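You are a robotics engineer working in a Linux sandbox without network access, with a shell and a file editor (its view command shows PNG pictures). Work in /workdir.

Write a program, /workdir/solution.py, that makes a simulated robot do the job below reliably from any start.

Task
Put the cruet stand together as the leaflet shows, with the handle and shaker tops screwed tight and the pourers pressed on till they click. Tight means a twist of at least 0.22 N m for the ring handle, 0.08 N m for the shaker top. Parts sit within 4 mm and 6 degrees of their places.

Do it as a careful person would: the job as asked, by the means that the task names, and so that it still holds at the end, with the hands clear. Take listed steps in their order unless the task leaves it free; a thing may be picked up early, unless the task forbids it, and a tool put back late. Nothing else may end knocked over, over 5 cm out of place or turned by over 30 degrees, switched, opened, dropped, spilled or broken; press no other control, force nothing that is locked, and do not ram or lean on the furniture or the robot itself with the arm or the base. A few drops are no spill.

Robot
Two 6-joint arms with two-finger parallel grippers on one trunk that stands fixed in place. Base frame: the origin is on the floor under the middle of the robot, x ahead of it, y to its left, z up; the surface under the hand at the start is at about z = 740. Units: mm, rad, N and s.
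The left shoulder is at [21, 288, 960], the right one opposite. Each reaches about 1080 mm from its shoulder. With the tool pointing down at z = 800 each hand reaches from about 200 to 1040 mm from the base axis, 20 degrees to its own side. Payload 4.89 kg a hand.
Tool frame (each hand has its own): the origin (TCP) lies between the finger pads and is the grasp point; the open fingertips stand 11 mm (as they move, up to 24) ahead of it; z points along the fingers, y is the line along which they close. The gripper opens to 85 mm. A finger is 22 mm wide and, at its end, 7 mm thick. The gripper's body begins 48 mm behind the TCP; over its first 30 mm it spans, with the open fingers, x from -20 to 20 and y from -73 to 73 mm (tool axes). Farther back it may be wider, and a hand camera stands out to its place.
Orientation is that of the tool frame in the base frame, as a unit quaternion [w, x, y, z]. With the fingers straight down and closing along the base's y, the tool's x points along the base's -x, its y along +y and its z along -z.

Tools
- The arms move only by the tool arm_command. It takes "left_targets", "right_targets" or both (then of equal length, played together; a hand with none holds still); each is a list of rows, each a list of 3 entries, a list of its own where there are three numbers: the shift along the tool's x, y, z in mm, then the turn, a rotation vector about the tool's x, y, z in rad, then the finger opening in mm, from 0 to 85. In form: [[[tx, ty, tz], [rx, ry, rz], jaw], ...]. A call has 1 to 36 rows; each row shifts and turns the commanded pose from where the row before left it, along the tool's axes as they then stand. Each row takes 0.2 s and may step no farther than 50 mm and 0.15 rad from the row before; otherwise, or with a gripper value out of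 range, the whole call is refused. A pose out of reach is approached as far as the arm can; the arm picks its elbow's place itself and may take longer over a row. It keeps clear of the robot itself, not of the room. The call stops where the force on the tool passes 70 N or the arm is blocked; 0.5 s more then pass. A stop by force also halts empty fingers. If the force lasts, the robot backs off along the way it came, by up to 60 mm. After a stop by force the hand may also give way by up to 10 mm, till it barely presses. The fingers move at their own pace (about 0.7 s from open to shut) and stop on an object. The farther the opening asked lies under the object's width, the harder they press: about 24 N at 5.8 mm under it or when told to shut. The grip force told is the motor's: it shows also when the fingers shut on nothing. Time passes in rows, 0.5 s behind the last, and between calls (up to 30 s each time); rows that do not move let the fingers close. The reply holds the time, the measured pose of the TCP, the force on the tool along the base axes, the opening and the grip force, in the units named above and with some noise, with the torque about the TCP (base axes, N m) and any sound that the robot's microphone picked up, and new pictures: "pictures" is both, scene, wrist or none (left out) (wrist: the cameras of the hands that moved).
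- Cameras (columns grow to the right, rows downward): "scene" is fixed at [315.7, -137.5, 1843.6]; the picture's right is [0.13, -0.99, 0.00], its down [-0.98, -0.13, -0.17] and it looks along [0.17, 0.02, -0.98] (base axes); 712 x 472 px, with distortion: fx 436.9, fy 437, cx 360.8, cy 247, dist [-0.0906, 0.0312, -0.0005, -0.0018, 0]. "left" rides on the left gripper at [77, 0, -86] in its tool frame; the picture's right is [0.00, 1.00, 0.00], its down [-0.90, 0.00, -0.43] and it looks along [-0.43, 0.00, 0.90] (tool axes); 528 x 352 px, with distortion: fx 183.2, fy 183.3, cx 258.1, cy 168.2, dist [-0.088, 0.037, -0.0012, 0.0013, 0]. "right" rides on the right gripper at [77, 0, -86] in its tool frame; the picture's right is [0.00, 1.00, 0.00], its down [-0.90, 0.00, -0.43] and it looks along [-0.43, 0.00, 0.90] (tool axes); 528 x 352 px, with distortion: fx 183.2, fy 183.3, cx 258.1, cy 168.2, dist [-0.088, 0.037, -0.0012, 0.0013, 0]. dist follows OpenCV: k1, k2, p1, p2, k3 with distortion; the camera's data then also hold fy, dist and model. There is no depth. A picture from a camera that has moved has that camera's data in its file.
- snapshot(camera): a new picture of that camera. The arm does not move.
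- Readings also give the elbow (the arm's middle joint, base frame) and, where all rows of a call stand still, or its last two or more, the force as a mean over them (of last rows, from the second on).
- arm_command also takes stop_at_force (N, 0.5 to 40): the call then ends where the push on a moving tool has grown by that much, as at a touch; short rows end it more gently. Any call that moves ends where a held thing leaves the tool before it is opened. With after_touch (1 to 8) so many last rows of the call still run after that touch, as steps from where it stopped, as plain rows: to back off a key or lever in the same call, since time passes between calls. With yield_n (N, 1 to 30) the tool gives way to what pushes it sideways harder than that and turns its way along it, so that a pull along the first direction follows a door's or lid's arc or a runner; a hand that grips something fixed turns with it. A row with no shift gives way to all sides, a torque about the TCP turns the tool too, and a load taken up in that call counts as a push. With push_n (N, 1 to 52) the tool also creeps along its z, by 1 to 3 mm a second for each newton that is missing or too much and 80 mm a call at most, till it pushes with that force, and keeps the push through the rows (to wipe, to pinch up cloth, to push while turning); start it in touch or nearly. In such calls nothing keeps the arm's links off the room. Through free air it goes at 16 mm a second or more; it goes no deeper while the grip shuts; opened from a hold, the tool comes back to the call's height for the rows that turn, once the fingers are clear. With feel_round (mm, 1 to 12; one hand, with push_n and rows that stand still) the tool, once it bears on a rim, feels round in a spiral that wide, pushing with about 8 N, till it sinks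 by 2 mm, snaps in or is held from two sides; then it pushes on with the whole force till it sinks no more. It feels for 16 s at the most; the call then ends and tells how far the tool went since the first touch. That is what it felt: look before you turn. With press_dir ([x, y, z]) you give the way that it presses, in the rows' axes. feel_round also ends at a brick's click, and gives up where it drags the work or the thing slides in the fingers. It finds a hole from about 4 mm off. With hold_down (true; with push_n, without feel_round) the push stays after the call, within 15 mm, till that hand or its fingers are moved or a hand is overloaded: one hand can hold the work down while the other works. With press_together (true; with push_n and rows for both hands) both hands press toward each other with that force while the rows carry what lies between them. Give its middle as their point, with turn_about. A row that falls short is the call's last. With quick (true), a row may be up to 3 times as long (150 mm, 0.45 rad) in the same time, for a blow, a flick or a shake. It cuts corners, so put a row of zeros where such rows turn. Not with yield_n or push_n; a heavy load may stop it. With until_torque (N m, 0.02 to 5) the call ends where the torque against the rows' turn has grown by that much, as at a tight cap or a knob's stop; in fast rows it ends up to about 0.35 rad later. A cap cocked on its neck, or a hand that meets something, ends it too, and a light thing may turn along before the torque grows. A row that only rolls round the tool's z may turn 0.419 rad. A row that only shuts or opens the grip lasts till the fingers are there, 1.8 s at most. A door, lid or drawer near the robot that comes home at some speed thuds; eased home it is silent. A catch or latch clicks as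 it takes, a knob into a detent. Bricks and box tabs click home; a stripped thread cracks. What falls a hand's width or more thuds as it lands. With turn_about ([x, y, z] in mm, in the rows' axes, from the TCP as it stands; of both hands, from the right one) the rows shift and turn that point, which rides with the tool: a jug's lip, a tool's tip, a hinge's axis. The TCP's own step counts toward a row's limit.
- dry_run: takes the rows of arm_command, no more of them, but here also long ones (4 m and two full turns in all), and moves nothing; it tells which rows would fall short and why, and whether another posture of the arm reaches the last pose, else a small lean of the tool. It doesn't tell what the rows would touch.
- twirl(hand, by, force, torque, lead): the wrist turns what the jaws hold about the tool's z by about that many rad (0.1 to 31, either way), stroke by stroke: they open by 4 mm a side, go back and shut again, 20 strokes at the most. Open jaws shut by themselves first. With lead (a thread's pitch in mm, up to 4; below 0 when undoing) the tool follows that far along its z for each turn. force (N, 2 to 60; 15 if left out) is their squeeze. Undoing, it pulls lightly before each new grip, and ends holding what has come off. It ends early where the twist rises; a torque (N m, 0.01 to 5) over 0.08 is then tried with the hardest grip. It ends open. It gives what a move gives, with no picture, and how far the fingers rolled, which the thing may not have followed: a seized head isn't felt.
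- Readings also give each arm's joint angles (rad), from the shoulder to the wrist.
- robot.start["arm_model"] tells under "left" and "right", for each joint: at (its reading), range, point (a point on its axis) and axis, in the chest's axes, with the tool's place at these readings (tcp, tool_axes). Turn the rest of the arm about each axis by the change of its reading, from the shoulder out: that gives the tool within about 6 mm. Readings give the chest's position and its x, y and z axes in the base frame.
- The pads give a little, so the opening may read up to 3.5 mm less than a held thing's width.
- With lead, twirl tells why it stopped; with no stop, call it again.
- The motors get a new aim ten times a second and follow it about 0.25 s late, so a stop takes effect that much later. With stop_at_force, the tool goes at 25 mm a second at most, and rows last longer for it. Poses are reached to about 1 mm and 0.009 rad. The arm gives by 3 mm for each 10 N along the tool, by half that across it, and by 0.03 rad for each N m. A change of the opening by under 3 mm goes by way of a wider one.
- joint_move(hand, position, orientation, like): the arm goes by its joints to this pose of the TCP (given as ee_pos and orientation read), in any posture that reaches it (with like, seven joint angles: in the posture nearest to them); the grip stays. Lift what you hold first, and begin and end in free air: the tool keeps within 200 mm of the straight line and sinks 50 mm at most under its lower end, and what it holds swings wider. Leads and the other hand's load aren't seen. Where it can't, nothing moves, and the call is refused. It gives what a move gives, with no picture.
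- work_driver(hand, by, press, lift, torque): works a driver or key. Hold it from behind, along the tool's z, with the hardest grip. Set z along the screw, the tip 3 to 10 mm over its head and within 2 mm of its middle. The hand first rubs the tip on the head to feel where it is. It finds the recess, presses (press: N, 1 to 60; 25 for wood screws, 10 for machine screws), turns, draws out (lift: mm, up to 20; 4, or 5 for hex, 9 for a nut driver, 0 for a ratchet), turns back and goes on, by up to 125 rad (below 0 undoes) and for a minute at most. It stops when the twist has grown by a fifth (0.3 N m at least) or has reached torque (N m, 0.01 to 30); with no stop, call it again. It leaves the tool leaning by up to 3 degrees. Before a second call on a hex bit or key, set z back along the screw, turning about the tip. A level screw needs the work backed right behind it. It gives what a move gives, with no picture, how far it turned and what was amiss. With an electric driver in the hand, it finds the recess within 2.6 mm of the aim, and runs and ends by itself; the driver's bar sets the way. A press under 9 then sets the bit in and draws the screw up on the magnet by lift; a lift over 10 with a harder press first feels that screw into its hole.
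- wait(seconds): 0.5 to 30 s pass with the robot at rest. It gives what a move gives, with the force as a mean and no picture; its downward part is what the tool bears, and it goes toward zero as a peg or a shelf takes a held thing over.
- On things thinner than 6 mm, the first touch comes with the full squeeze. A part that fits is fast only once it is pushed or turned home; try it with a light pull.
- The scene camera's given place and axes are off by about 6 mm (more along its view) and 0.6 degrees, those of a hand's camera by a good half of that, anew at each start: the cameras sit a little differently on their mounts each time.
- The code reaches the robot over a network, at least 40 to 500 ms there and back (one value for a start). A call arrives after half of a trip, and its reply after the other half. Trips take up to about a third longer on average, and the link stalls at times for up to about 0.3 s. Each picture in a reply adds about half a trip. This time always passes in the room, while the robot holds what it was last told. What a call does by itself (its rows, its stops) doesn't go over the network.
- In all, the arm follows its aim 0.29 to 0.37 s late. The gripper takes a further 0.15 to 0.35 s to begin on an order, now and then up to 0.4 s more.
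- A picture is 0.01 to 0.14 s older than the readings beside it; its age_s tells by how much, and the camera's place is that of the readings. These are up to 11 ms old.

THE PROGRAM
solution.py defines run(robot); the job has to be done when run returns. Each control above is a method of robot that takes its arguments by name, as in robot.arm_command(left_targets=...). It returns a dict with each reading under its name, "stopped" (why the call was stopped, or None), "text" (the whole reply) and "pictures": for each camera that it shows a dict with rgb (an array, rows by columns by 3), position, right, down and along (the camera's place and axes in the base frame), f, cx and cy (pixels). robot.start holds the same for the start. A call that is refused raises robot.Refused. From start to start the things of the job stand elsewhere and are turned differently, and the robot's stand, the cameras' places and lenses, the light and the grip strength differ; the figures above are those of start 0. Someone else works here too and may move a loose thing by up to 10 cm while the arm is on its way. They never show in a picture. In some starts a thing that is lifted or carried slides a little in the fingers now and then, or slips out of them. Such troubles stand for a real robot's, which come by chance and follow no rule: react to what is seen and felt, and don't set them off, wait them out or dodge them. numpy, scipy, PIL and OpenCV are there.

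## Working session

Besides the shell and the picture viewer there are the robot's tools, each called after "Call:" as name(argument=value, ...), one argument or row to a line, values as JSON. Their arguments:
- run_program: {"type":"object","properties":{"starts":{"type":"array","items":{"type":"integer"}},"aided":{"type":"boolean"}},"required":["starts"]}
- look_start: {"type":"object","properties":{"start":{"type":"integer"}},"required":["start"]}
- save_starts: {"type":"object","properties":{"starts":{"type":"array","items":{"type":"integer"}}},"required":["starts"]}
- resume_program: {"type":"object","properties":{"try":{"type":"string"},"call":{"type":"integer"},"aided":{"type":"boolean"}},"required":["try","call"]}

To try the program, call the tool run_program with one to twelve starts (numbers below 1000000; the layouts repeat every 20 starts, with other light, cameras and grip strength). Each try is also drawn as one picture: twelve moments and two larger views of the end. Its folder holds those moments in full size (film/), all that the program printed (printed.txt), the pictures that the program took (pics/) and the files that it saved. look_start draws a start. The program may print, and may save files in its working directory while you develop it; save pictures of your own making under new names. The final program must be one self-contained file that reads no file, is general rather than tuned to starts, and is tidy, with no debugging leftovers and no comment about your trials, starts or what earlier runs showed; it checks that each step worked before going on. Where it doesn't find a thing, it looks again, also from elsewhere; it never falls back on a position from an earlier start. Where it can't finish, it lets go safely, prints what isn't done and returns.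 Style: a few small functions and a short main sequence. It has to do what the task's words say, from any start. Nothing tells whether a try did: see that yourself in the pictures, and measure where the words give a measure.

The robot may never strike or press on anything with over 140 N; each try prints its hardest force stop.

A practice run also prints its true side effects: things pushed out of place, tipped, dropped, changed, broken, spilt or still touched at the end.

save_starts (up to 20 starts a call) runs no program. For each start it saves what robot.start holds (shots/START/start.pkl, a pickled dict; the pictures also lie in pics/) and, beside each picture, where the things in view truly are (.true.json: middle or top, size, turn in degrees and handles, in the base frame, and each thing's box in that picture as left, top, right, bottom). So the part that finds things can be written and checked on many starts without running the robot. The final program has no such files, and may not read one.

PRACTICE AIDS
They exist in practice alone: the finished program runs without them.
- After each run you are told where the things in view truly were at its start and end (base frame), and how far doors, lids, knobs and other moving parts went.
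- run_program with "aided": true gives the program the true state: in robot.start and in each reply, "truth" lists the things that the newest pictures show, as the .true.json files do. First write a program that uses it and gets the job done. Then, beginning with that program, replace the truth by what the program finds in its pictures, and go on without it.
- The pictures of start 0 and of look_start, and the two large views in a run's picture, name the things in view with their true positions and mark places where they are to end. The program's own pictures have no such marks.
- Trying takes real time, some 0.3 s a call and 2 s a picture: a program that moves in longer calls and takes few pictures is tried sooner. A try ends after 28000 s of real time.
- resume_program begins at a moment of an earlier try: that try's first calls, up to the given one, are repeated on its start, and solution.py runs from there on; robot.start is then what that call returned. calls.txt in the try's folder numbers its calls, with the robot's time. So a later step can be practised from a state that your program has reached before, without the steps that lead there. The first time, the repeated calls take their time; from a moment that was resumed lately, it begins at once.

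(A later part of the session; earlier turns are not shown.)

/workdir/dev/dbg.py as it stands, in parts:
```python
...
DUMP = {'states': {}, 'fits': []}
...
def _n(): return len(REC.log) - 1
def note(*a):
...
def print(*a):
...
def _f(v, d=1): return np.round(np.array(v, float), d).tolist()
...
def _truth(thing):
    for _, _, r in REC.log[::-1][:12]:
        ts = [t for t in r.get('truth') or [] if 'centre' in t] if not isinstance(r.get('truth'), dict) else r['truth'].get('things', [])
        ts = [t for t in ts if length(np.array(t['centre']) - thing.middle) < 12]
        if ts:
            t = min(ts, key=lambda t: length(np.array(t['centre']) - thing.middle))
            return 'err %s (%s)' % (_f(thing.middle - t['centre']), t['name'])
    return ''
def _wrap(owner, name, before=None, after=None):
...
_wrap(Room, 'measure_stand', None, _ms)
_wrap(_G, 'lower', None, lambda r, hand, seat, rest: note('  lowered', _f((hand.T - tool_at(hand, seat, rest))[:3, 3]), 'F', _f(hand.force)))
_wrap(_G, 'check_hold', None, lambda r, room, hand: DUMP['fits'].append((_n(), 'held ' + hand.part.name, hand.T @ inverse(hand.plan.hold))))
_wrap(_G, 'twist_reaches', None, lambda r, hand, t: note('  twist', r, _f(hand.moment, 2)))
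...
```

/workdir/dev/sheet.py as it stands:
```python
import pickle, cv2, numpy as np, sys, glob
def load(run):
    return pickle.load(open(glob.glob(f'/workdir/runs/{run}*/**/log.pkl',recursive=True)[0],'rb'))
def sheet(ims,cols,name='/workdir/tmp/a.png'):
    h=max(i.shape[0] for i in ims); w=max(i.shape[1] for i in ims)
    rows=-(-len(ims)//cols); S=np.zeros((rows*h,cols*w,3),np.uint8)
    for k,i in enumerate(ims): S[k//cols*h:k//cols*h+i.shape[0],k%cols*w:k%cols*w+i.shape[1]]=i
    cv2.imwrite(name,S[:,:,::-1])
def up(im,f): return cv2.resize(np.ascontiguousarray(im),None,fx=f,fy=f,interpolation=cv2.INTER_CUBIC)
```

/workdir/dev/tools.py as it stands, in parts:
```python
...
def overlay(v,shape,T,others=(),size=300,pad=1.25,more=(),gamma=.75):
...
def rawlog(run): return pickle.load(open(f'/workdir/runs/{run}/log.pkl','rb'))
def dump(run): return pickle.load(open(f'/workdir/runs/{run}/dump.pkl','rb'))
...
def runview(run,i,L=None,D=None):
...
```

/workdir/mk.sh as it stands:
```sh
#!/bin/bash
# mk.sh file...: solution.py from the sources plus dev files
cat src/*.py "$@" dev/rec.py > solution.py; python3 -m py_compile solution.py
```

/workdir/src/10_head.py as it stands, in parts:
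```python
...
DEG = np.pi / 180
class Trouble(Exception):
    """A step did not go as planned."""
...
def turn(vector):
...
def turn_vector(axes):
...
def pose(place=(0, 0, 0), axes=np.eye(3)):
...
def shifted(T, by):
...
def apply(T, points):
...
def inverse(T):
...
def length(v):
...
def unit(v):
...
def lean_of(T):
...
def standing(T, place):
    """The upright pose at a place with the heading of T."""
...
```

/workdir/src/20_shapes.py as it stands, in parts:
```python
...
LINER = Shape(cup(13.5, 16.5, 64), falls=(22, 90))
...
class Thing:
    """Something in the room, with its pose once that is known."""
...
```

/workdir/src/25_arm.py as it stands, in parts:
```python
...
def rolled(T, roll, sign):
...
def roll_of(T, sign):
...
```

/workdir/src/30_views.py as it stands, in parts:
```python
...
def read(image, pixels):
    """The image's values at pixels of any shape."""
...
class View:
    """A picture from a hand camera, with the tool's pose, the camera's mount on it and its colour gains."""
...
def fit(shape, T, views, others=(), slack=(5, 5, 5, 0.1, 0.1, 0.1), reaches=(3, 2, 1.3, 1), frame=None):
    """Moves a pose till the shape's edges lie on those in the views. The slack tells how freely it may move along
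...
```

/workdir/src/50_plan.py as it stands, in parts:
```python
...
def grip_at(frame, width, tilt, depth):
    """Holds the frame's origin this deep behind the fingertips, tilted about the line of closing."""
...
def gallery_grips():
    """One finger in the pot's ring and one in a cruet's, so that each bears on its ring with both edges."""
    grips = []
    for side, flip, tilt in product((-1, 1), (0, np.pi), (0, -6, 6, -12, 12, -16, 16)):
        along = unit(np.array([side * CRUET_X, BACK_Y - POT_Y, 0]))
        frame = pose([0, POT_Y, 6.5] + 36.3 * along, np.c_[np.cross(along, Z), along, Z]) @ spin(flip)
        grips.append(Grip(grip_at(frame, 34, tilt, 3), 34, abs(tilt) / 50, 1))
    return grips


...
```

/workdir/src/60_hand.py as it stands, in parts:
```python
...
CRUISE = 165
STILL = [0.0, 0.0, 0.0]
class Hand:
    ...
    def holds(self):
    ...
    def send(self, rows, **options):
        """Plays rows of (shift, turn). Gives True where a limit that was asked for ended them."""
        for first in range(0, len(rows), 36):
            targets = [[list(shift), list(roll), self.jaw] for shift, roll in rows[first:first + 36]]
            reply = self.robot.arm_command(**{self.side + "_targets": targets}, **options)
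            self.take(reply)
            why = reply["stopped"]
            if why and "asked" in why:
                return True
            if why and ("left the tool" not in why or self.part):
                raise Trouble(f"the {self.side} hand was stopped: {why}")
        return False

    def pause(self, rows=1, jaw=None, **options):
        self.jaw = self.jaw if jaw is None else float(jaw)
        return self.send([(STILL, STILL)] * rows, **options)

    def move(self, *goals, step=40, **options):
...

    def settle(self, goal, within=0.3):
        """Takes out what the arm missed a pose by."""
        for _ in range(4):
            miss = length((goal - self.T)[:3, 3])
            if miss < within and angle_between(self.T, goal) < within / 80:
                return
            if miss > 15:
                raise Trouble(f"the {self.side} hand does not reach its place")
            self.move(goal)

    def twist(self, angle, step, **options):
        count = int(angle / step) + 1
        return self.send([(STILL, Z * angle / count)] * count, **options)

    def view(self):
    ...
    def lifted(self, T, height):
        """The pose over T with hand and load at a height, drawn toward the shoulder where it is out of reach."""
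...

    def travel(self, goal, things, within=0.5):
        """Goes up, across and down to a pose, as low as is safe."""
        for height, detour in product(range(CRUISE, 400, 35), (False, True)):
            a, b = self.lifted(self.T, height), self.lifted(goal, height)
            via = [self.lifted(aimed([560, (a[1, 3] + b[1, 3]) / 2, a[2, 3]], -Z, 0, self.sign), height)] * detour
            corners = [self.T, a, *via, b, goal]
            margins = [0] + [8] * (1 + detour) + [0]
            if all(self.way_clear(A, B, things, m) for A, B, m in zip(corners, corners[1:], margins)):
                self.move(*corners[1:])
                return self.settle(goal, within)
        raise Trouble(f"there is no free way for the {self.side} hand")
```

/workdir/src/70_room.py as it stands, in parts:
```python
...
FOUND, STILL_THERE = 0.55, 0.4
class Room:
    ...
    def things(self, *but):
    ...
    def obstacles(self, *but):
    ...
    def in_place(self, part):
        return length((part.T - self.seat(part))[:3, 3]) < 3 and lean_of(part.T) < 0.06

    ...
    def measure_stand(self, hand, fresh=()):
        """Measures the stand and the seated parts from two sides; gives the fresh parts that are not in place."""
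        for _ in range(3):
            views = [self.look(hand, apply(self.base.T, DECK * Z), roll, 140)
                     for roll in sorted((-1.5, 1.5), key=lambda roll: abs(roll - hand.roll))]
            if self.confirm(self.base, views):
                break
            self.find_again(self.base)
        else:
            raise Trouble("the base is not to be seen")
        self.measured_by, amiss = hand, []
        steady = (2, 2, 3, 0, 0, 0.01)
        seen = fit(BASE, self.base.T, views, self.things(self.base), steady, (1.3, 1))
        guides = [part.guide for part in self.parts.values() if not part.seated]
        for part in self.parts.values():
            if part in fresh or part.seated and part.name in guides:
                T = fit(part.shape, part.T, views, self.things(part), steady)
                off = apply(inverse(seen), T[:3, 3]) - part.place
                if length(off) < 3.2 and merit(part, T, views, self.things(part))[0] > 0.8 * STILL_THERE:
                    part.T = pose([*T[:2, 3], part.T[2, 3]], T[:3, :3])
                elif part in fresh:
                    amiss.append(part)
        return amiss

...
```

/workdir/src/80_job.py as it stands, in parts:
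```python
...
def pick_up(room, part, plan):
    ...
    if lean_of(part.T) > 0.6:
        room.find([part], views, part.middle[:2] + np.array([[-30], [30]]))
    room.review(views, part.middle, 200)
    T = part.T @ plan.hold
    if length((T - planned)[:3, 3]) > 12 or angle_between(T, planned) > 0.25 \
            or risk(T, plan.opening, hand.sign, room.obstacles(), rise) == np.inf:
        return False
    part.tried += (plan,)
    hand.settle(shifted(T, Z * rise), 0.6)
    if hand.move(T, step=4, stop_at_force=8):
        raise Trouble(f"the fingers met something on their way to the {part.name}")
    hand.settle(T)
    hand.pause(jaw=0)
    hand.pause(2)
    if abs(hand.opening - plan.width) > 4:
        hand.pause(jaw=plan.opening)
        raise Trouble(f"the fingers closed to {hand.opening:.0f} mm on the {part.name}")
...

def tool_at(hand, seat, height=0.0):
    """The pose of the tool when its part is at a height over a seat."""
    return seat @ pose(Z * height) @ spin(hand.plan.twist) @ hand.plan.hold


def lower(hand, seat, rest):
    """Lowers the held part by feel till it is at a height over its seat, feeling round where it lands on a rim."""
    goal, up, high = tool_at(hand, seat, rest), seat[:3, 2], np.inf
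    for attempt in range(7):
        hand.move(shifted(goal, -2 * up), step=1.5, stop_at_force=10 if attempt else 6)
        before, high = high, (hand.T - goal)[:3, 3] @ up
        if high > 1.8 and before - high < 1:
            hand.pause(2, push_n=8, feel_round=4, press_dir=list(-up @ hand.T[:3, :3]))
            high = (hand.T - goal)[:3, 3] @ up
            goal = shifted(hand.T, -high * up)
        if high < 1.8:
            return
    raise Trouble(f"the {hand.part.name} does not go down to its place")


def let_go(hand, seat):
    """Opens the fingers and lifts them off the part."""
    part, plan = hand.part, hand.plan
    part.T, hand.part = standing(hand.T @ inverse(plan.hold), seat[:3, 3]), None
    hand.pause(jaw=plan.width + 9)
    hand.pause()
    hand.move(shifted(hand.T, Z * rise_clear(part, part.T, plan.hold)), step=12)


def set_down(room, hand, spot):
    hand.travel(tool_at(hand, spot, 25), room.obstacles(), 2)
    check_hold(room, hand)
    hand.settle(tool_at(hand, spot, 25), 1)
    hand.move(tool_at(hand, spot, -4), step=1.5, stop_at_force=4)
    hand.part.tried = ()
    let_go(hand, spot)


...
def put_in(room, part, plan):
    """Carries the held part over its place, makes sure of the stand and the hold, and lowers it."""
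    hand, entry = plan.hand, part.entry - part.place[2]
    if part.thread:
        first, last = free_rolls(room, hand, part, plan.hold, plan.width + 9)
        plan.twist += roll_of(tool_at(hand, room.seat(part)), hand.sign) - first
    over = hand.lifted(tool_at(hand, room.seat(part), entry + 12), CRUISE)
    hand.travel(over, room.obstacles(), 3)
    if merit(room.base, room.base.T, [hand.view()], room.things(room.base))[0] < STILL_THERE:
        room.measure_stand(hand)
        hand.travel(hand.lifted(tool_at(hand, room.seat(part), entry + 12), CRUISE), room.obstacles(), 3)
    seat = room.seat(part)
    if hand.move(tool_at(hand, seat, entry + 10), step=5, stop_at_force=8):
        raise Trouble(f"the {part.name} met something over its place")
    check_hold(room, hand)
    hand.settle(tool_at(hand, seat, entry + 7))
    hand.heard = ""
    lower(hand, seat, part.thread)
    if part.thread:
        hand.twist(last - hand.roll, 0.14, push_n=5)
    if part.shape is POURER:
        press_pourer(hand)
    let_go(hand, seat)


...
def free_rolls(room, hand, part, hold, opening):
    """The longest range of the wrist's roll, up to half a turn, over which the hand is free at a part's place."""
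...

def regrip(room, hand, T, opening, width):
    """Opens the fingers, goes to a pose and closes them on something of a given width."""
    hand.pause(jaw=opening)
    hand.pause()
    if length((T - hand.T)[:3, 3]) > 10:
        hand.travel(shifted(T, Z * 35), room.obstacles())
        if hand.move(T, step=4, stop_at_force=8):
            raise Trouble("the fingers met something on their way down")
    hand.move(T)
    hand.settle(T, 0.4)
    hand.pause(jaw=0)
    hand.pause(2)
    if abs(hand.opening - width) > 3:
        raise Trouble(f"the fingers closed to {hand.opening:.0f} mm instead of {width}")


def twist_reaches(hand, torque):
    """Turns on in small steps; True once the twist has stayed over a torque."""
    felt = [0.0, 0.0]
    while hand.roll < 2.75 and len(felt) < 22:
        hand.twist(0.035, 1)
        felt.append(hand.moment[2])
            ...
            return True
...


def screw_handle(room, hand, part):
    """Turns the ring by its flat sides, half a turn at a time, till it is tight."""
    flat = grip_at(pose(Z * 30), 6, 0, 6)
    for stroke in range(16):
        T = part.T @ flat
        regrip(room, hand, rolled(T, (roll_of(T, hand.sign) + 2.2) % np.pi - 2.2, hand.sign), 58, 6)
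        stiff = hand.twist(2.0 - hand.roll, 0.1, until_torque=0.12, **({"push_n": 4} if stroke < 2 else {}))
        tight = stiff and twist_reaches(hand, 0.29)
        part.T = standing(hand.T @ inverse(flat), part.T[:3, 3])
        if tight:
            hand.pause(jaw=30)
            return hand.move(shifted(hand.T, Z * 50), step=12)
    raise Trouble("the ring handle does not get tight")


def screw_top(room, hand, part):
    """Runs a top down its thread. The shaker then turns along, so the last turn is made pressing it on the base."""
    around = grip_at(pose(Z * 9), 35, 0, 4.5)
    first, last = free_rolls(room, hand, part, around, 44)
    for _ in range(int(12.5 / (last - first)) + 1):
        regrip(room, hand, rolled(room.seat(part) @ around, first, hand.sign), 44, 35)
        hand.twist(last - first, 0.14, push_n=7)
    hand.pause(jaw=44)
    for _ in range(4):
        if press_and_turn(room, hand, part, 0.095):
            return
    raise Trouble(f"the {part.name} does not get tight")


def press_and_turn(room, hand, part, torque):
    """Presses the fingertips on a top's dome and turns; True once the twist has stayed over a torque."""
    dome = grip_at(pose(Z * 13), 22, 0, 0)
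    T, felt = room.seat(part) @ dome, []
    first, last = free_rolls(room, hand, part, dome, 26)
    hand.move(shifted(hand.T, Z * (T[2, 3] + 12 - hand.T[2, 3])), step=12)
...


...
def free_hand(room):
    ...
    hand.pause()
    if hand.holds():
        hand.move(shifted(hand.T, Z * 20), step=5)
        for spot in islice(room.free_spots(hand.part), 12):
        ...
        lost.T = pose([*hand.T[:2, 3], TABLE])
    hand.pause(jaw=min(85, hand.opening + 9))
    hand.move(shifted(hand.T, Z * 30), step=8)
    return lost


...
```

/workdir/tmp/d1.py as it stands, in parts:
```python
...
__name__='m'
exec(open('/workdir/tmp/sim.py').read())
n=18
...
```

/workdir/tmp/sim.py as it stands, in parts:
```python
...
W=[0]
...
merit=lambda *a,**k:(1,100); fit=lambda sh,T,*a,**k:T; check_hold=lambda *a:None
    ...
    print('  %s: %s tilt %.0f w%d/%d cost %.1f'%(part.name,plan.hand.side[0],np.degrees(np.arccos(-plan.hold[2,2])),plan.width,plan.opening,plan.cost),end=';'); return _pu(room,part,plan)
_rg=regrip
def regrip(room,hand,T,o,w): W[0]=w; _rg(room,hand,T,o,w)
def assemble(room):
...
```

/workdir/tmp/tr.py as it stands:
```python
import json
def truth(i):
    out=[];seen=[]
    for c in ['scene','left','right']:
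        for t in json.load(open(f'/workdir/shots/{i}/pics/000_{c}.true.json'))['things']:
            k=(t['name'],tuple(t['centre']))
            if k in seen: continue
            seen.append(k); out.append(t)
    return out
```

```bash
cd /workdir; python3 - <<'E'
def sub(f,a,b):
    s=open(f).read(); assert s.count(a)==1,(f,a,s.count(a)); open(f,'w').write(s.replace(a,b))
def cut(f,a,b,new):
    s=open(f).read(); i=s.index(a); j=s.index(b,i); open(f,'w').write(s[:i]+new+s[j:])
f='src/60_hand.py'
sub(f,'''            if why and "asked" in why:
                return True
            if why and ("left the tool" not in why or self.part):
''','''            if why and ("asked" in why or "feel_round" in options and "limit" not in why and self.holds()):
                return True
            if why and ("left the tool" not in why or self.part):
''')
cut(f,'    def settle(','    def twist(','''    def settle(self, goal, within=0.8):
        """Takes out what the arm missed a pose by. It overshoots small steps, so they are made short."""
        for _ in range(3):
            miss = inverse(self.T) @ goal
            shift, roll = miss[:3, 3], turn_vector(miss[:3, :3])
            if length(shift) > 15:
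                raise Trouble(f"the {self.side} hand does not reach its place")
            if length(shift * [1, 1, 0.7]) < within and length(roll) < within / 60:
                return
            self.send([(shift - unit(shift) * min(0.6, length(shift) / 3), roll * 0.5 * (length(roll) > 0.008))])

''')
sub(f,'''    def pause(self, rows=1, jaw=None, **options):
        self.jaw = self.jaw if jaw is None else float(jaw)
        return self.send([(STILL, STILL)] * rows, **options)
''','''    def pause(self, rows=1, **options):
        return self.send([(STILL, STILL)] * rows, **options)

    def set_jaw(self, opening):
        self.jaw = float(opening)
        self.pause(2)
''')
sub(f,'def travel(self, goal, things, within=0.5)','def travel(self, goal, things, within=1.5)')
sub(f,"    def twist(self, angle, step, **options):\n        count = int(angle / step) + 1","    def twist(self, angle, step, **options):\n        count = int(abs(angle) / step) + 1")
f='src/80_job.py'
cut(f,'    hand.settle(shifted(T, Z * rise), 0.6)','def tool_at','''    hand.settle(shifted(T, Z * rise), 1.2)
    if hand.move(T, step=4, stop_at_force=8):
        raise Trouble(f"the fingers met something on their way to the {part.name}")
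    hand.settle(T, 1)
    hand.set_jaw(0)
    if abs(hand.opening - plan.width) > 4:
        raise Trouble(f"the fingers closed to {hand.opening:.0f} mm on the {part.name}")
    miss = inverse(T) @ hand.T
    plan.hold = plan.hold @ pose(miss[:3, 3] * (X + Z), turn(turn_vector(miss[:3, :3]) * Y))
    hand.part, hand.plan = part, plan
    hand.move(shifted(hand.T, Z * rise), step=12)
    return True


def check_hold(hand, views):
    """Notes where the views agree that the held part has slid along its axis or swung between the fingers."""
    part, believed = hand.part, inverse(hand.plan.hold)
    if not hand.holds():
        raise Trouble(f"the {part.name} has left the fingers")
    views = [View(view.picture, np.eye(4), view.opening, hand.mount, hand.gain) for view in views]
    pads = pose(Z * 14, np.c_[np.cross(Y, believed[:3, 2]), Y, believed[:3, 2]])

    def worth(T):
        return np.array([merit(part, T, [view], ())[0] for view in views])

    starts = [pads @ pose(axes=turn(Y * angle)) @ inverse(pads) @ believed for angle in (0, -0.13, 0.13)]
    T = max((fit(part.shape, T, views, (), (0.15, 0.3, 4, 0.002, 0.05, 0.002), (5, 3, 2, 1.3, 1), pads)
             for T in starts), key=lambda T: worth(T).sum())
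    slid = length(apply(T, part.shape.points) - apply(believed, part.shape.points)).mean()
    if slid > 2 and (worth(T) - worth(believed)).min() > 0.15:
        print(f"The {part.name} has slid in the fingers.")
        hand.plan.hold = inverse(T)


''')
cut(f,'def lower(','def let_go','''def lower(hand, seat):
    """Lowers the held part by feel to its seat or its thread, feeling round where it lands on a rim."""
    part, up, high = hand.part, seat[:3, 2], np.inf
    goal, near = tool_at(hand, seat, part.thread), np.clip((part.entry - part.place[2]) / 3, 2, 5)
    for attempt in range(7):
        hand.move(shifted(goal, -4 * up), step=1.5, stop_at_force=10 if attempt else 6)
        before, high = high, (hand.T - goal)[:3, 3] @ up
        if high > 2 and before - high < 1:
            if high < near:
                return
            hand.pause(2, push_n=8, feel_round=4, press_dir=list(-up @ hand.T[:3, :3]))
            high = (hand.T - goal)[:3, 3] @ up
            goal = shifted(hand.T, -high * up)
        if high < 2:
            return
    raise Trouble(f"the {part.name} does not go down to its place")


''')
sub(f,'''    hand.pause(jaw=plan.width + 9)
    hand.pause()
''','''    hand.set_jaw(plan.width + 9)
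''')
sub(f,'''    hand.travel(tool_at(hand, spot, 25), room.obstacles(), 2)
    check_hold(room, hand)
    hand.settle(tool_at(hand, spot, 25), 1)
    hand.move(tool_at(hand, spot, -4), step=1.5, stop_at_force=4)
''','''    hand.travel(tool_at(hand, spot, 90), room.obstacles(), 10)
    views = [hand.view()]
    hand.move(tool_at(hand, spot, 25), step=12)
    check_hold(hand, views + [hand.view()])
    hand.move(tool_at(hand, spot, 15))
    hand.move(tool_at(hand, spot, -6), step=1.5, stop_at_force=4)
''')
cut(f,'    over = hand.lifted(','    if part.thread:\n        hand.twist','''    for _ in range(2):
        hand.travel(hand.lifted(tool_at(hand, room.seat(part), entry + 40), CRUISE), room.obstacles(), 4)
        views = [hand.view()]
        if merit(room.base, room.base.T, views, room.things(room.base))[0] > STILL_THERE:
            break
        room.measure_stand(hand)
    seat = room.seat(part)
    hand.travel(tool_at(hand, seat, entry + 25), room.obstacles(), 4)
    check_hold(hand, views + [hand.view()])
    if hand.move(tool_at(hand, seat, entry + 5), step=4, stop_at_force=8):
        raise Trouble(f"the {part.name} met something over its place")
    hand.settle(tool_at(hand, seat, entry + 5))
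    hand.heard = ""
    lower(hand, seat)
''')
cut(f,'def regrip','def twist_reaches','''def reach_round(room, hand, T, opening):
    """Opens the fingers and takes them to a pose round a part on the stand."""
    hand.set_jaw(opening)
    if length((T - hand.T)[:3, 3]) > 10:
        hand.travel(shifted(T, Z * 35), room.obstacles())
        if hand.move(T, step=4, stop_at_force=8):
            raise Trouble("the fingers met something on their way down")
    else:
        hand.twist(roll_of(T, hand.sign) - hand.roll, 0.3)
    hand.settle(T, 1)


def close_on(hand, width, jaw=0):
    hand.set_jaw(jaw)
    if abs(hand.opening - max(width, jaw)) > 3:
        raise Trouble(f"the fingers closed to {hand.opening:.0f} mm instead of {width}")


''')
cut(f,'def screw_handle','def press_and_turn','''def screw_handle(room, hand, part):
    """Turns the ring between the fingers like a key, half a turn at a time, and grips it to make it tight."""
    flat = grip_at(pose(Z * 30), 6, 0, 6)
    for stroke in range(16):
        T = part.T @ flat
        reach_round(room, hand, rolled(T, (roll_of(T, hand.sign) + 2.2) % np.pi - 2.2, hand.sign), 58)
        close_on(hand, 6, 8 if stroke else 0)
        tight = hand.twist(2.0 - hand.roll, 0.14, until_torque=0.12, **({} if stroke else {"push_n": 4}))
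        if tight:
            close_on(hand, 6)
            tight = twist_reaches(hand, 0.29)
        part.T = standing(hand.T @ inverse(flat), part.T[:3, 3])
        if tight:
            hand.set_jaw(30)
            return hand.move(shifted(hand.T, Z * 50), step=12)
    raise Trouble("the ring handle does not get tight")


def screw_top(room, hand, part):
    """Runs a top down its thread. The shaker then turns along, so the last turn is made pressing it on the base."""
    around = grip_at(pose(Z * 9), 35, 0, 4.5)
    first, last = free_rolls(room, hand, part, around, 44)
    for _ in range(int(11 / (last - first)) + 1):
        reach_round(room, hand, rolled(room.seat(part) @ around, first, hand.sign), 44)
        close_on(hand, 35)
        hand.twist(last - hand.roll, 0.14, push_n=7)
    hand.set_jaw(44)
    for _ in range(4):
        if press_and_turn(room, hand, part, 0.1):
            return
    raise Trouble(f"the {part.name} does not get tight")


''')
sub(f,'    hand.pause(jaw=min(85, hand.opening + 9))\n','    hand.set_jaw(min(85, hand.opening + 9))\n')
sub(f,'    if hand.holds():\n        hand.move(shifted(hand.T, Z * 20), step=5)','    if hand.holds():\n        hand.move(shifted(hand.T, Z * 20), step=5)')
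f='src/70_room.py'
sub(f,"return length((part.T - self.seat(part))[:3, 3]) < 3 and lean_of(part.T) < 0.06","return bool(length((part.T - self.seat(part))[:3, 3]) < 3 and lean_of(part.T) < 0.06)")
sub(f,'''                if length(off) < 3.2 and merit(part, T, views, self.things(part))[0] > 0.8 * STILL_THERE:
                    part.T = pose([*T[:2, 3], part.T[2, 3]], T[:3, :3])
                elif part in fresh:
                    amiss.append(part)
''','''                if length(off) < 3.8 and merit(part, T, views, self.things(part))[0] > 0.8 * STILL_THERE:
                    seat = self.seat(part)[:3, 3]
                    play = (T[:3, 3] - seat) * (X + Y)
                    part.T = pose(seat + play * np.interp(length(play), [1.2, 3], [0.8, 0]), T[:3, :3])
                elif part in fresh:
                    amiss.append(part)
''')
f='src/50_plan.py'
sub(f,"grip_at(frame, 34, tilt, 3), 34","grip_at(frame, 34, tilt, 4.5 - abs(tilt) / 10), 34")
f='dev/dbg.py'
sub(f,"lambda r, hand, seat, rest: note('  lowered', _f((hand.T - tool_at(hand, seat, rest))[:3, 3])","lambda r, hand, seat: note('  lowered', _f((hand.T - tool_at(hand, seat, hand.part.thread))[:3, 3])")
sub(f,"_wrap(_G, 'check_hold', None, lambda r, room, hand: DUMP['fits'].append((_n(), 'held ' + hand.part.name, hand.T @ inverse(hand.plan.hold))))",
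"""def _held(tag):
    def f(*a):
        hand = a[-2]; t = Thing(hand.part.name, hand.part.shape, T=hand.T @ inverse(hand.plan.hold))
        DUMP['fits'].append((_n(), tag + ' ' + t.name, t.T))
        if tag == 'before' or not np.allclose(t.T, DUMP['fits'][-2][2]): note('  ' + tag, _truth(t), 'lean %.1f' % (lean_of(t.T) / DEG))
    return f
_wrap(_G, 'check_hold', _held('before'), _held('held'))""")
sub(f,"""return 'err %s (%s)' % (_f(thing.middle - t['centre']), t['name'])""","""return 'err %s tilt %s' % (_f(thing.middle - t['centre']), t['tilt'])""")
f='tmp/sim.py'
sub(f,"_rg=regrip\ndef regrip(room,hand,T,o,w): W[0]=w; _rg(room,hand,T,o,w)","_rg=close_on\ndef close_on(hand,w,j=0): W[0]=w; _rg(hand,w,j)")
sub(f,"<=.15,","<=(.15 if ro[0] or ro[1] else .41),")
E
grep -n "pause(jaw\|regrip" src/*.py; timeout 560 tmp/par.sh tmp/sim.py 3 9 2>&1 | cut -c1-1200
```

```text
== start 3
Standing the left coaster on a free spot.
  left coaster: l tilt 0 w53/69 cost 2.2;  left coaster: l tilt 0 w53/69 cost 1.8;  right coaster: l tilt 8 w53/69 cost 2.1;  gallery: l tilt 0 w34/50 cost 0.8;  stem: l tilt 0 w18/34 cost 0.8;  ring handle: l tilt 0 w24/40 cost 2.1; range 180  pot: l tilt 25 w42/58 cost 1.9;  liner: l tilt 0 w33/49 cost 1.5;  lid: l tilt 0 w14/30 cost 1.8;  salt shaker: l tilt 0 w34/50 cost 1.3;  pepper shaker: r tilt 0 w34/50 cost 1.4;  salt top: l tilt 0 w35/51 cost 2.0; range 63 range 63 range 69  pepper top: l tilt 0 w35/51 cost 1.8; range 180 range 180 range 180  green cruet: l tilt 12 w46/62 cost 1.9;  red cruet: r tilt 12 w46/62 cost 2.0;  green pourer: r tilt 45 w27/43 cost 2.8;  red pourer: l tilt 0 w27/43 cost 2.2;
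 447 calls 110 pics 772.0 s; cpu 89

== start 9
  left coaster: l tilt 0 w53/69 cost 2.0;  right coaster: l tilt 0 w53/69 cost 2.4;  gallery: l tilt 0 w34/50 cost 1.1;  stem: l tilt 0 w18/34 cost 1.1;  ring handle: l tilt 0 w24/40 cost 2.1; range 180  pot: r tilt 25 w42/58 cost 1.8;Standing the liner on a free spot.
  liner: r tilt 60 w33/49 cost 3.7;  liner: r tilt 0 w33/49 cost 1.9;  lid: r tilt 12 w14/30 cost 1.5;  salt shaker: r tilt 0 w34/50 cost 1.2;  pepper shaker: r tilt 0 w34/50 cost 0.9;  salt top: r tilt 0 w35/51 cost 1.8; range 180 range 180 range 180Standing the red cruet on a free spot.
  red cruet: r tilt 60 w46/62 cost 4.9;  pepper top: r tilt 0 w35/51 cost 2.5; range 138 range 138 range 143  green cruet: r tilt 12 w46/62 cost 1.9;  red cruet: r tilt 25 w46/62 cost 1.9;  green pourer: r tilt 0 w27/43 cost 1.7;  red pourer: r tilt 0 w27/43 cost 1.7;
 427 calls 108 pics 760.8000000000001 s; cpu 92
```

```bash
cd /workdir; ./mk.sh dev/dbg.py
```

```text
(no output)
```

Call:
run_program(
  starts=[0,9,3],
  aided=true,
)

```text
start 0: the program ran to its end; ended at 1537 s after 543 calls; force stops 0; side effects: none; picture: runs/019_start0/film.png
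truly, at the start (base frame, mm): marble cruet base middle [609.0, -6.0, 816.0], turned -90.0 degrees; ring gallery middle [603.0, 288.0, 754.0], turned 177.0 degrees; wooden stem middle [771.0, 168.0, 791.0], turned -90.0 degrees; cork coaster middle [483.0, 10.0, 744.0], turned 8.0 degrees; green oil cruet middle [891.0, -266.0, 791.0], turned -26.0 degrees; cork coaster middle [492.0, 157.0, 744.0], turned 7.0 degrees; red vinegar cruet middle [577.0, -169.0, 800.0], turned -162.0 degrees; white salt shaker middle [848.0, -380.0, 775.0], turned -67.0 degrees; black pepper shaker middle [748.0, -89.0, 757.0], turned -179.0 degrees; yellow mustard pot middle [430.0, -390.0, 767.0], turned -39.0 degrees; blue pot liner middle [473.0, -143.0, 772.0], turned -89.0 degrees; yellow pot lid middle [679.0, -156.0, 763.0], turned -118.0 degrees; ring handle middle [780.0, -23.0, 768.0], turned 148.0 degrees; green pourer middle [710.0, -76.0, 760.0], turned -115.0 degrees; red pourer middle [566.0, -408.0, 760.0], turned 43.0 degrees; shaker top middle [531.0, -249.0, 756.0], turned -18.0 degrees
truly, at the end (base frame, mm): marble cruet base middle [609.0, -6.0, 816.0], turned -90.0 degrees; ring gallery middle [607.0, -6.0, 793.0], turned -91.0 degrees; wooden stem middle [634.0, -7.0, 840.0], turned -106.0 degrees; cork coaster middle [634.0, -59.0, 764.0], turned -18.0 degrees; green oil cruet middle [634.0, 46.0, 820.0], turned -86.0 degrees; cork coaster middle [633.0, 46.0, 764.0], turned -22.0 degrees; red vinegar cruet middle [632.0, -59.0, 820.0], turned 141.0 degrees; white salt shaker middle [582.0, 60.0, 795.0], turned 83.0 degrees; black pepper shaker middle [582.0, -72.0, 795.0], turned -65.0 degrees; yellow mustard pot middle [578.0, -5.0, 787.0], turned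 51.0 degrees; blue pot liner middle [578.0, -5.0, 797.0], turned -105.0 degrees; yellow pot lid middle [579.0, -5.0, 835.0], turned -134.0 degrees; ring handle middle [634.0, -6.0, 911.0], turned -70.0 degrees; green pourer middle [634.0, 46.0, 881.0], turned -70.0 degrees; red pourer middle [632.0, -59.0, 881.0], turned 178.0 degrees; shaker top middle [582.0, 60.0, 830.0], turned -117.0 degrees
[58] The left coaster has slid in the fingers.
[146] The ring handle has slid in the fingers.
[288] Standing the pepper shaker on a free spot.
[301] The pepper shaker has slid in the fingers.
[543] real 1414 s, cpu 274 s, 544 calls

start 9: the program ran to its end; ended at 3765 s after 1044 calls; force stops 0; side effects: none; picture: runs/019_start9/film.png
truly, at the start (base frame, mm): marble cruet base middle [504.0, -5.0, 816.0], turned -86.0 degrees; ring gallery middle [534.0, 401.0, 754.0], turned 35.0 degrees; wooden stem middle [723.0, 223.0, 791.0], turned -88.0 degrees; cork coaster middle [381.0, 190.0, 744.0], turned -30.0 degrees; green oil cruet middle [705.0, -140.0, 800.0], turned 103.0 degrees; cork coaster middle [689.0, -24.0, 744.0], turned 37.0 degrees; red vinegar cruet middle [827.0, -277.0, 764.0], turned 88.0 degrees; white salt shaker middle [708.0, -406.0, 775.0], turned 8.0 degrees; black pepper shaker middle [438.0, -221.0, 775.0], turned 59.0 degrees; yellow mustard pot middle [633.0, -239.0, 776.0], turned 101.0 degrees; blue pot liner middle [426.0, -159.0, 756.0], turned -91.0 degrees; yellow pot lid middle [393.0, -325.0, 754.0], turned 174.0 degrees; ring handle middle [679.0, 106.0, 768.0], turned -55.0 degrees; green pourer middle [527.0, -248.0, 769.0], turned -157.0 degrees; red pourer middle [578.0, -331.0, 769.0], turned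 -33.0 degrees; shaker top middle [554.0, -424.0, 747.0], turned 113.0 degrees
truly, at the end (base frame, mm): marble cruet base middle [504.0, -5.0, 816.0], turned -86.0 degrees; ring gallery middle [502.0, -5.0, 793.0], turned -86.0 degrees; wooden stem middle [528.0, -3.0, 840.0], turned -113.0 degrees; cork coaster middle [524.0, 49.0, 764.0], turned -40.0 degrees; green oil cruet middle [526.0, 48.0, 820.0], turned -13.0 degrees; cork coaster middle [533.0, -55.0, 764.0], turned 109.0 degrees; red vinegar cruet middle [674.0, 3.0, 791.0], turned -26.0 degrees; white salt shaker middle [472.0, 59.0, 795.0], turned 111.0 degrees; black pepper shaker middle [483.0, -72.0, 795.0], turned -171.0 degrees; yellow mustard pot middle [475.0, -7.0, 787.0], turned 121.0 degrees; blue pot liner middle [475.0, -7.0, 797.0], turned 156.0 degrees; yellow pot lid middle [476.0, -7.0, 835.0], turned -45.0 degrees; ring handle middle [529.0, -3.0, 911.0], turned 100.0 degrees; green pourer middle [527.0, -248.0, 769.0], turned -157.0 degrees; red pourer middle [578.0, -331.0, 769.0], turned -33.0 degrees; shaker top middle [472.0, 59.0, 830.0], turned -13.0 degrees
[146] The ring handle has slid in the fingers.
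[232] Standing the liner on a free spot.
[237] Standing the liner on a free spot.
[263] Trouble: the right hand was stopped: stopped in row 8 (right hand): the held thing left the tool; the commanded pose is now the measured one.
[272] Standing the liner on a free spot.
[286] The liner has slid in the fingers.
[447] Standing the red cruet on a free spot.
[536] Standing the red cruet on a free spot.
[548] The red cruet has slid in the fingers.
[556] The red cruet is not where it was seen; looking for it.
[591] Trouble: the red cruet does not go down to its place.
[642] Trouble: the red cruet does not go down to its place.
[676] Trouble: the red cruet met something over its place.
[727] Trouble: the red cruet does not go down to its place.
[778] Trouble: the red cruet does not go down to its place.
[829] Trouble: the red cruet does not go down to its place.
[879] Trouble: the red cruet does not go down to its place.
[931] Trouble: the red cruet does not go down to its place.
[981] Trouble: the red cruet does not go down to its place.
[1033] Trouble: the red cruet does not go down to its place.
[1033] Giving up: the red cruet could not be put in place. Not done: red cruet, green pourer, red pourer
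[1044] real 4399 s, cpu 540 s, 1045 calls

start 3: the program ran to its end; ended at 2140 s after 709 calls; force stops 0; side effects: none; picture: runs/019_start3/film.png
truly, at the start (base frame, mm): marble cruet base middle [426.0, 184.0, 816.0], turned 165.0 degrees; ring gallery middle [562.0, 600.0, 752.0], turned -52.0 degrees; wooden stem middle [694.0, 390.0, 791.0], turned -88.0 degrees; cork coaster middle [577.0, 347.0, 752.0], turned -109.0 degrees; green oil cruet middle [687.0, 211.0, 791.0], turned -66.0 degrees; cork coaster middle [440.0, 388.0, 750.0], turned 82.0 degrees; red vinegar cruet middle [642.0, -162.0, 800.0], turned -90.0 degrees; white salt shaker middle [546.0, -162.0, 784.0], turned 101.0 degrees; black pepper shaker middle [589.0, -248.0, 775.0], turned -90.0 degrees; yellow mustard pot middle [739.0, -38.0, 776.0], turned -97.0 degrees; blue pot liner middle [672.0, 291.0, 772.0], turned -151.0 degrees; yellow pot lid middle [663.0, -65.0, 763.0], turned 58.0 degrees; ring handle middle [740.0, 285.0, 768.0], turned 155.0 degrees; green pourer middle [888.0, -41.0, 760.0], turned 11.0 degrees; red pourer middle [672.0, 85.0, 760.0], turned -116.0 degrees; shaker top middle [403.0, -58.0, 747.0], turned -137.0 degrees
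truly, at the end (base frame, mm): marble cruet base middle [426.0, 183.0, 816.0], turned 165.0 degrees; ring gallery middle [427.0, 186.0, 793.0], turned 165.0 degrees; wooden stem middle [420.0, 160.0, 840.0], turned -119.0 degrees; cork coaster middle [469.0, 146.0, 764.0], turned -64.0 degrees; green oil cruet middle [470.0, 147.0, 820.0], turned -114.0 degrees; cork coaster middle [370.0, 173.0, 764.0], turned -69.0 degrees; red vinegar cruet middle [370.0, 174.0, 820.0], turned -165.0 degrees; white salt shaker middle [496.0, 193.0, 795.0], turned 53.0 degrees; black pepper shaker middle [368.0, 227.0, 795.0], turned -101.0 degrees; yellow mustard pot middle [435.0, 212.0, 787.0], turned -158.0 degrees; yellow pot lid middle [435.0, 212.0, 835.0], turned 176.0 degrees; ring handle middle [420.0, 160.0, 911.0], turned -86.0 degrees; green pourer middle [926.0, -12.0, 750.0], turned -106.0 degrees; red pourer middle [672.0, 85.0, 760.0], turned -116.0 degrees; shaker top middle [496.0, 193.0, 830.0], turned 18.0 degrees; shaker top middle [368.0, 227.0, 830.0], turned 62.0 degrees
[41] Standing the left coaster on a free spot.
[86] Standing the right coaster on a free spot.
[90] Standing the right coaster on a free spot.
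[191] The ring handle has slid in the fingers.
[330] The salt shaker has slid in the fingers.
[512] Trouble: the left hand was stopped: stopped in row 8 (left hand): the held thing left the tool; the commanded pose is now the measured one.
[521] Standing the green cruet on a free spot.
[525] Standing the green cruet on a free spot.
[605] Trouble: the right hand was stopped: stopped in row 1 (right hand): the held thing left the tool; the commanded pose is now the measured one.
[614] Trouble: no hand can get at the green pourer.
[623] Standing the green pourer on a free spot.
[627] The green pourer is not where it was seen; looking for it.
[633] Trouble: no hand can get at the green pourer.
[642] Trouble: no hand can get at the green pourer.
[651] Trouble: no hand can get at the green pourer.
[660] Trouble: no hand can get at the green pourer.
[669] Trouble: no hand can get at the green pourer.
[678] Trouble: no hand can get at the green pourer.
[687] Trouble: no hand can get at the green pourer.
[696] Trouble: no hand can get at the green pourer.
[705] Trouble: no hand can get at the green pourer.
[705] Giving up: the green pourer could not be put in place. Not done: green pourer, red pourer
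[709] real 1742 s, cpu 342 s, 710 calls
```

```bash
cd /workdir; cat > tmp/tr.sh <<'E'
#!/bin/bash
# tr.sh RUN FROM TO
awk -v a=$2 -v b=$3 '{n=substr($1,2)+0; if(n>=a&&n<=b) print}' runs/$1/debug.txt | grep -v "is in place\|rolls\|\] -- " | sed 's/ [0-9]*s\]/]/; s/, /,/g; s/\.0\([],]\)/\1/g' | cut -c1-${4:-170}
E
chmod +x tmp/tr.sh; tmp/tr.sh 019_start9 225 300 | grep -v "confirm base"; echo; tmp/tr.sh 019_start9 440 645 | grep -v "confirm base"; grep -h -A1 -B1 "has slid" runs/019_start*/debug.txt | grep -v "^--" | cut -c1-100 | paste - - - | sed 's/\[[0-9]* [0-9]*s\]//g; s/  */ /g; s/has slid in the fingers//'
```

```text
[226]   lowered [0.2,0.1,0.2] F [0.5,-0.2,0.1]
[232]   stand pot off [-0.1,-0,0]  err [0.2,-0.4,-0] tilt 0
[232] Standing the liner on a free spot.
[232] pick liner [426.1,-158.9,756.6] lean 90 left tilt 60 w33/49 cost 3.6
[237]   confirm liner True [426.3,-158.7,756.8] lean 89.3 merit [[1.24,71],[1.14,114]] err [0.3,0.3,0.8] tilt 90
[237]   find True [('liner',([426,-159,757],91))]
[237]   picked False opening 49.0
[237] Standing the liner on a free spot.
[237] pick liner [426.5,-158.8,756.9] lean 91 right tilt 60 w33/49 cost 4.0
[242]   confirm liner True [426.1,-159.1,756.7] lean 89.6 merit [[1.26,86],[1.28,71]] err [0.1,-0.1,0.7] tilt 90
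[242]   find False [('liner',([426,-159,757],90))]
[246]   picked True opening 32.6
[250]   before err [-0.6,-0.4,0.1] tilt 179 lean 0.2
[254] pick liner [675,5,772] lean 0 right tilt 12 w33/49 cost 1.8
[258]   confirm liner True [676.4,4.7,772] lean 0.0 merit [[1.25,116],[1.15,114]] err [1.4,-0.3,0] tilt 179
[262]   picked True opening 32.8
[263] Trouble: the right hand was stopped: stopped in row 8 (right hand): the held thing left the tool; the commanded pose is now the measured one.
[272]   find True [('liner',([738,49,758],88))]
[272] Standing the liner on a free spot.
[272] pick liner [737.7,49.1,757.6] lean 88 left tilt 72 w33/49 cost 5.2
[277]   confirm liner True [737.6,49,758.1] lean 87.0 merit [[1.27,84],[1.1,112]] err [0.6,0,1.1] tilt 90
[277]   find False [('liner',([738,49,758],87))]
[281]   picked True opening 32.7
[286]   before err [0.9,2.2,0.3] tilt 177 lean 0.4
[286] The liner has slid in the fingers.
[286]   held err [0.9,2.2,2.5] tilt 177 lean 1.2
[294] pick liner [655,125,772] lean 0 left tilt 12 w33/49 cost 1.6
[298]   confirm liner True [653.7,124.7,772] lean 0.0 merit [[1.19,115],[1.18,114]] err [-0.3,0.7,0] tilt 180

[443]   press_and_turn True [0.07,0.09,0.07,0.11,0.11,0.09,0.12,0.15]
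[447] Standing the red cruet on a free spot.
[447] pick red cruet [828.4,-276.8,764.7] lean 88 right tilt 60 w46/62 cost 5.1
[451]   confirm red cruet True [828.4,-276.6,764.4] lean 88.4 merit [[1.16,111],[1.19,112]] err [1.4,0.4,0.4] tilt 89
[451]   find True [('red cruet',([828,-272,771],98))]
[451]   picked False opening 62.5
[451] pick pepper top [885.5,-273.5,747.3] lean 0 right tilt 0 w35/51 cost 3.8
[455]   confirm pepper top True [885.7,-273.6,747.3] lean 0.0 merit [[1.05,35],[1.07,33]] 
[460]   picked True opening 34.5
[464]   before  lean 1.8
[466]   lowered [0.7,0,-1.4] F [-0.4,-0.1,5.3]
[510]   press_and_turn True [-0.01,0.02,0.04,0.06,0.07,0.09,0.2,0.12]
[514] pick green cruet [704.9,-139.6,800] lean 0 right tilt 12 w46/62 cost 1.8
[518]   confirm green cruet True [705.7,-139.8,800] lean 0.0 merit [[1,156],[0.98,165]] err [0.7,0.2,0] tilt 0
[518]   confirm red cruet False [827.5,-271.7,771.1] lean 98.4 merit [[0.07,84]] 
[518]   find True [('red cruet',([795,-250,760],84))]
[522]   picked True opening 45.8
[527]   before err [-0.2,-0.4,-0.1] tilt 0 lean 0.2
[530]   lowered [0.1,0.5,-0.2] F [0.8,0,1.2]
[536]   stand green cruet off [0.4,0.1,0]  err [0.2,-0,-0] tilt 0
[536] Standing the red cruet on a free spot.
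[536] pick red cruet [795,-250.4,760.4] lean 84 right tilt 45 w46/62 cost 2.2
[540]   confirm red cruet True [797.2,-248.9,760.1] lean 84.3 merit [[0.6,114],[0.34,153]] 
[540]   find False [('red cruet',([797,-249,760],84))]
[544]   picked True opening 45.3
[548]   before  lean 0.2
[548] The red cruet has slid in the fingers.
[548]   held  lean 4.6
[552] pick red cruet [675,-15,791] lean 0 right tilt 12 w46/62 cost 2.0
[556]   confirm red cruet False [675,-15,791] lean 0.0 merit [[-0.05,155],[0.09,165]] err [2,4,0] tilt 180
[556] The red cruet is not where it was seen; looking for it.
[563]   find True [('red cruet',([673,-19,827],0))]
[563]   picked False opening 85.2
[563] pick red cruet [672.6,-19.1,826.7] lean 0 right tilt 12 w46/62 cost 1.9
[567]   confirm red cruet True [673.3,-19.5,825.2] lean 0.0 merit [[0.48,155],[0.67,169]] 
[571]   picked True opening 46.1
[575]   before  lean 0.1
[591] Trouble: the red cruet does not go down to its place.
[597]   before  lean 0.4
[608]   find True [('red cruet',([674,4,827],0))]
[613] pick red cruet [674.3,3.6,826.9] lean 0 right tilt 12 w46/62 cost 2.0
[617]   confirm red cruet True [674.6,2.9,824.9] lean 0.0 merit [[0.48,156],[0.68,168]] 
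[621]   picked True opening 45.4
[625]   before  lean 0.3
[642] Trouble: the red cruet does not go down to its place.
 before err [-0.5, -0.0, 0.2] tilt 0 lean 0.1	 The left coaster .	 held err [0.2, -0.6, -5.1] tilt 0 lean 9.6
 before err [-0.1, -0.0, -0.2] tilt 0 lean 0.1	 The ring handle .	 held err [-1.1, 0.6, -3.2] tilt 0 lean 2.9
 before err [-0.5, 1.0, -0.9] tilt 2 lean 0.3	 The pepper shaker .	 held err [0.7, -0.5, -1.4] tilt 2 lean 4.7
 before err [-0.2, -0.1, 0.2] tilt 1 lean 0.3	 The ring handle .	 held err [-1.4, 0.7, -2.2] tilt 1 lean 4.8
 before err [0.5, 0.1, 3.7] tilt 0 lean 0.3	 The salt shaker .	 held err [0.6, 0.2, -0.9] tilt 0 lean 0.8
 before err [-0.4, 0.1, 0.1] tilt 0 lean 0.1	 The ring handle .	 held err [-1.4, 1.1, -1.2] tilt 0 lean 4.1
 before err [0.9, 2.2, 0.3] tilt 177 lean 0.4	 The liner .	 held err [0.9, 2.2, 2.5] tilt 177 lean 1.2
 before lean 0.2	 The red cruet .	 held lean 4.6
```

```bash
cd /workdir; tmp/tr.sh 019_start3 495 640 | grep -v "confirm base"
```

```text
[497]   press_and_turn True [-0.01,0.02,0.08,0.09,0.22,0.14,0.21,0.2]
[501] pick green cruet [687.6,210.9,791] lean 0 left tilt 0 w46/62 cost 1.5
[505]   confirm green cruet True [687.7,211,791] lean 0.0 merit [[0.97,155],[1,155]] err [0.7,-0,0] tilt 0
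[511]   picked True opening 46.1
[512] Trouble: the left hand was stopped: stopped in row 8 (left hand): the held thing left the tool; the commanded pose is now the measured one.
[521]   find True [('green cruet',([681,302,766],87))]
[521] Standing the green cruet on a free spot.
[521] pick green cruet [681,302.1,765.6] lean 87 left tilt 25 w46/62 cost 1.8
[525]   confirm green cruet True [680.8,302.2,764] lean 88.9 merit [[0.96,134],[1.07,119]] err [-0.2,1.2,1] tilt 90
[525]   find False [('green cruet',([681,302,764],89))]
[525]   picked False opening 62.2
[525] Standing the green cruet on a free spot.
[525] pick green cruet [680.8,302.2,764] lean 89 left tilt 45 w46/62 cost 2.1
[529]   confirm green cruet True [680.7,301.8,764.1] lean 88.7 merit [[0.97,113],[1.11,114]] err [-0.3,0.8,1.1] tilt 90
[529]   find True [('green cruet',([681,302,764],89))]
[534]   picked True opening 46.3
[538]   before err [-1.5,-0,1.2] tilt 1 lean 0.3
[546] pick green cruet [640,265,791] lean 0 left tilt 0 w46/62 cost 1.4
[550]   confirm green cruet True [639.6,265.6,791] lean 0.0 merit [[1.08,156],[1.03,158]] err [0.6,0.6,0] tilt 0
[555]   picked True opening 45.8
[559]   before err [-0.5,0.2,0] tilt 0 lean 0.0
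[561]   lowered [-0.2,0.4,-0.5] F [0.8,1.4,3.7]
[567]   stand green cruet off [-0.2,-1.3,0]  err [0.6,0.1,-0] tilt 0
[572] pick red cruet [642.2,-162.1,800] lean 0 right tilt 12 w46/62 cost 2.0
[576]   confirm red cruet True [642.4,-162.8,800] lean 0.0 merit [[1.01,155],[1.03,150]] err [0.4,-0.8,0] tilt 0
[581]   picked True opening 45.2
[585]   before err [0.1,-0.5,0.5] tilt 0 lean 0.4
[588]   lowered [0.2,0.5,-0.1] F [1,0.3,0.9]
[594]   stand red cruet off [-0.6,-1.1,0]  err [0.4,0.1,-0] tilt 0
[594] pick green pourer [888.3,-40.9,760] lean 0 right tilt 25 w27/43 cost 2.9
[598]   confirm green pourer True [888.1,-40.8,760] lean 0.0 merit [[1.02,82],[0.92,80]] err [0.1,0.2,0] tilt 0
[604]   picked True opening 0.0
[605] Trouble: the right hand was stopped: stopped in row 1 (right hand): the held thing left the tool; the commanded pose is now the measured one.
[614]   find True [('green pourer',([926,-11,751],105))]
[614] Trouble: no hand can get at the green pourer.
[623]   find True [('green pourer',([916,-18,763],13))]
[623] Standing the green pourer on a free spot.
[623] pick green pourer [916.5,-17.8,762.5] lean 13 right tilt 45 w27/43 cost 4.4
[627]   confirm green pourer False [916.5,-17.8,762.5] lean 13.1 merit [[0.45,80],[0.17,80]] 
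[627] The green pourer is not where it was seen; looking for it.
[633]   find True [('green pourer',([926,-11,751],105))]
[633]   picked False opening 85.2
[633] Trouble: no hand can get at the green pourer.
```

```bash
cd /workdir; grep -h "before" runs/019_start*/debug.txt | grep err | awk '{gsub(/[\[\],]/," "); if ($5*$5+$6*$6+$7*$7>3 || $9>1) printf "%s:(%s %s %s t%s) ", $1,$5,$6,$7,$9; n++} END {print n}'; cat > tmp/d10.py <<'E'
exec(open('/workdir/dev/tools.py').read())
run='019_start9'; L=rawlog(run); D=dump(run); ims=[]
F={(n,name):T for n,name,T in D['fits']}
def flip(sh,T): return T@pose(sh.middle,turn(X*np.pi))@pose(-sh.middle)
for n in (237,242,258,277):
    T=F[n,'liner']; ks=[k for k in range(n-5,n+1) if L[k][2]['pictures']][-2:]; vs=[runview(run,k,L,D) for k in ks]
    G=fit(LINER,flip(LINER,T),vs); th=Thing('l',LINER,'blue')
    print(n,[np.round(merit(th,t,[v],()),2) for t in (T,G) for v in vs])
    ims+=[overlay(v,LINER,T,size=260,pad=1.1) for v in vs]
sheet(ims,4)
E
python3 tmp/d10.py
```

```text
301:(-0.5 1.0 -0.9 t2) 309:(-0.2 0.3 -1.7 t0) 330:(0.5 0.1 3.7 t0) 538:(-1.5 -0.0 1.2 t1) 250:(-0.6 -0.4 0.1 t179) 286:(0.9 2.2 0.3 t177) 305:(0.4 -0.3 -0.2 t180) 46
237 [array([ 1.24, 71.  ]), array([  1.14, 114.  ]), array([ 1.2, 72. ]), array([ 1.19, 86.  ])]
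242 [array([ 1.26, 86.  ]), array([ 1.28, 71.  ]), array([  1.31, 111.  ]), array([ 1.24, 72.  ])]
258 [array([  1.25, 116.  ]), array([  1.15, 114.  ]), array([ 1.21, 85.  ]), array([ 1.3, 86. ])]
277 [array([ 1.27, 84.  ]), array([  1.1, 112. ]), array([ 1.28, 72.  ]), array([ 1.2, 86. ])]
```

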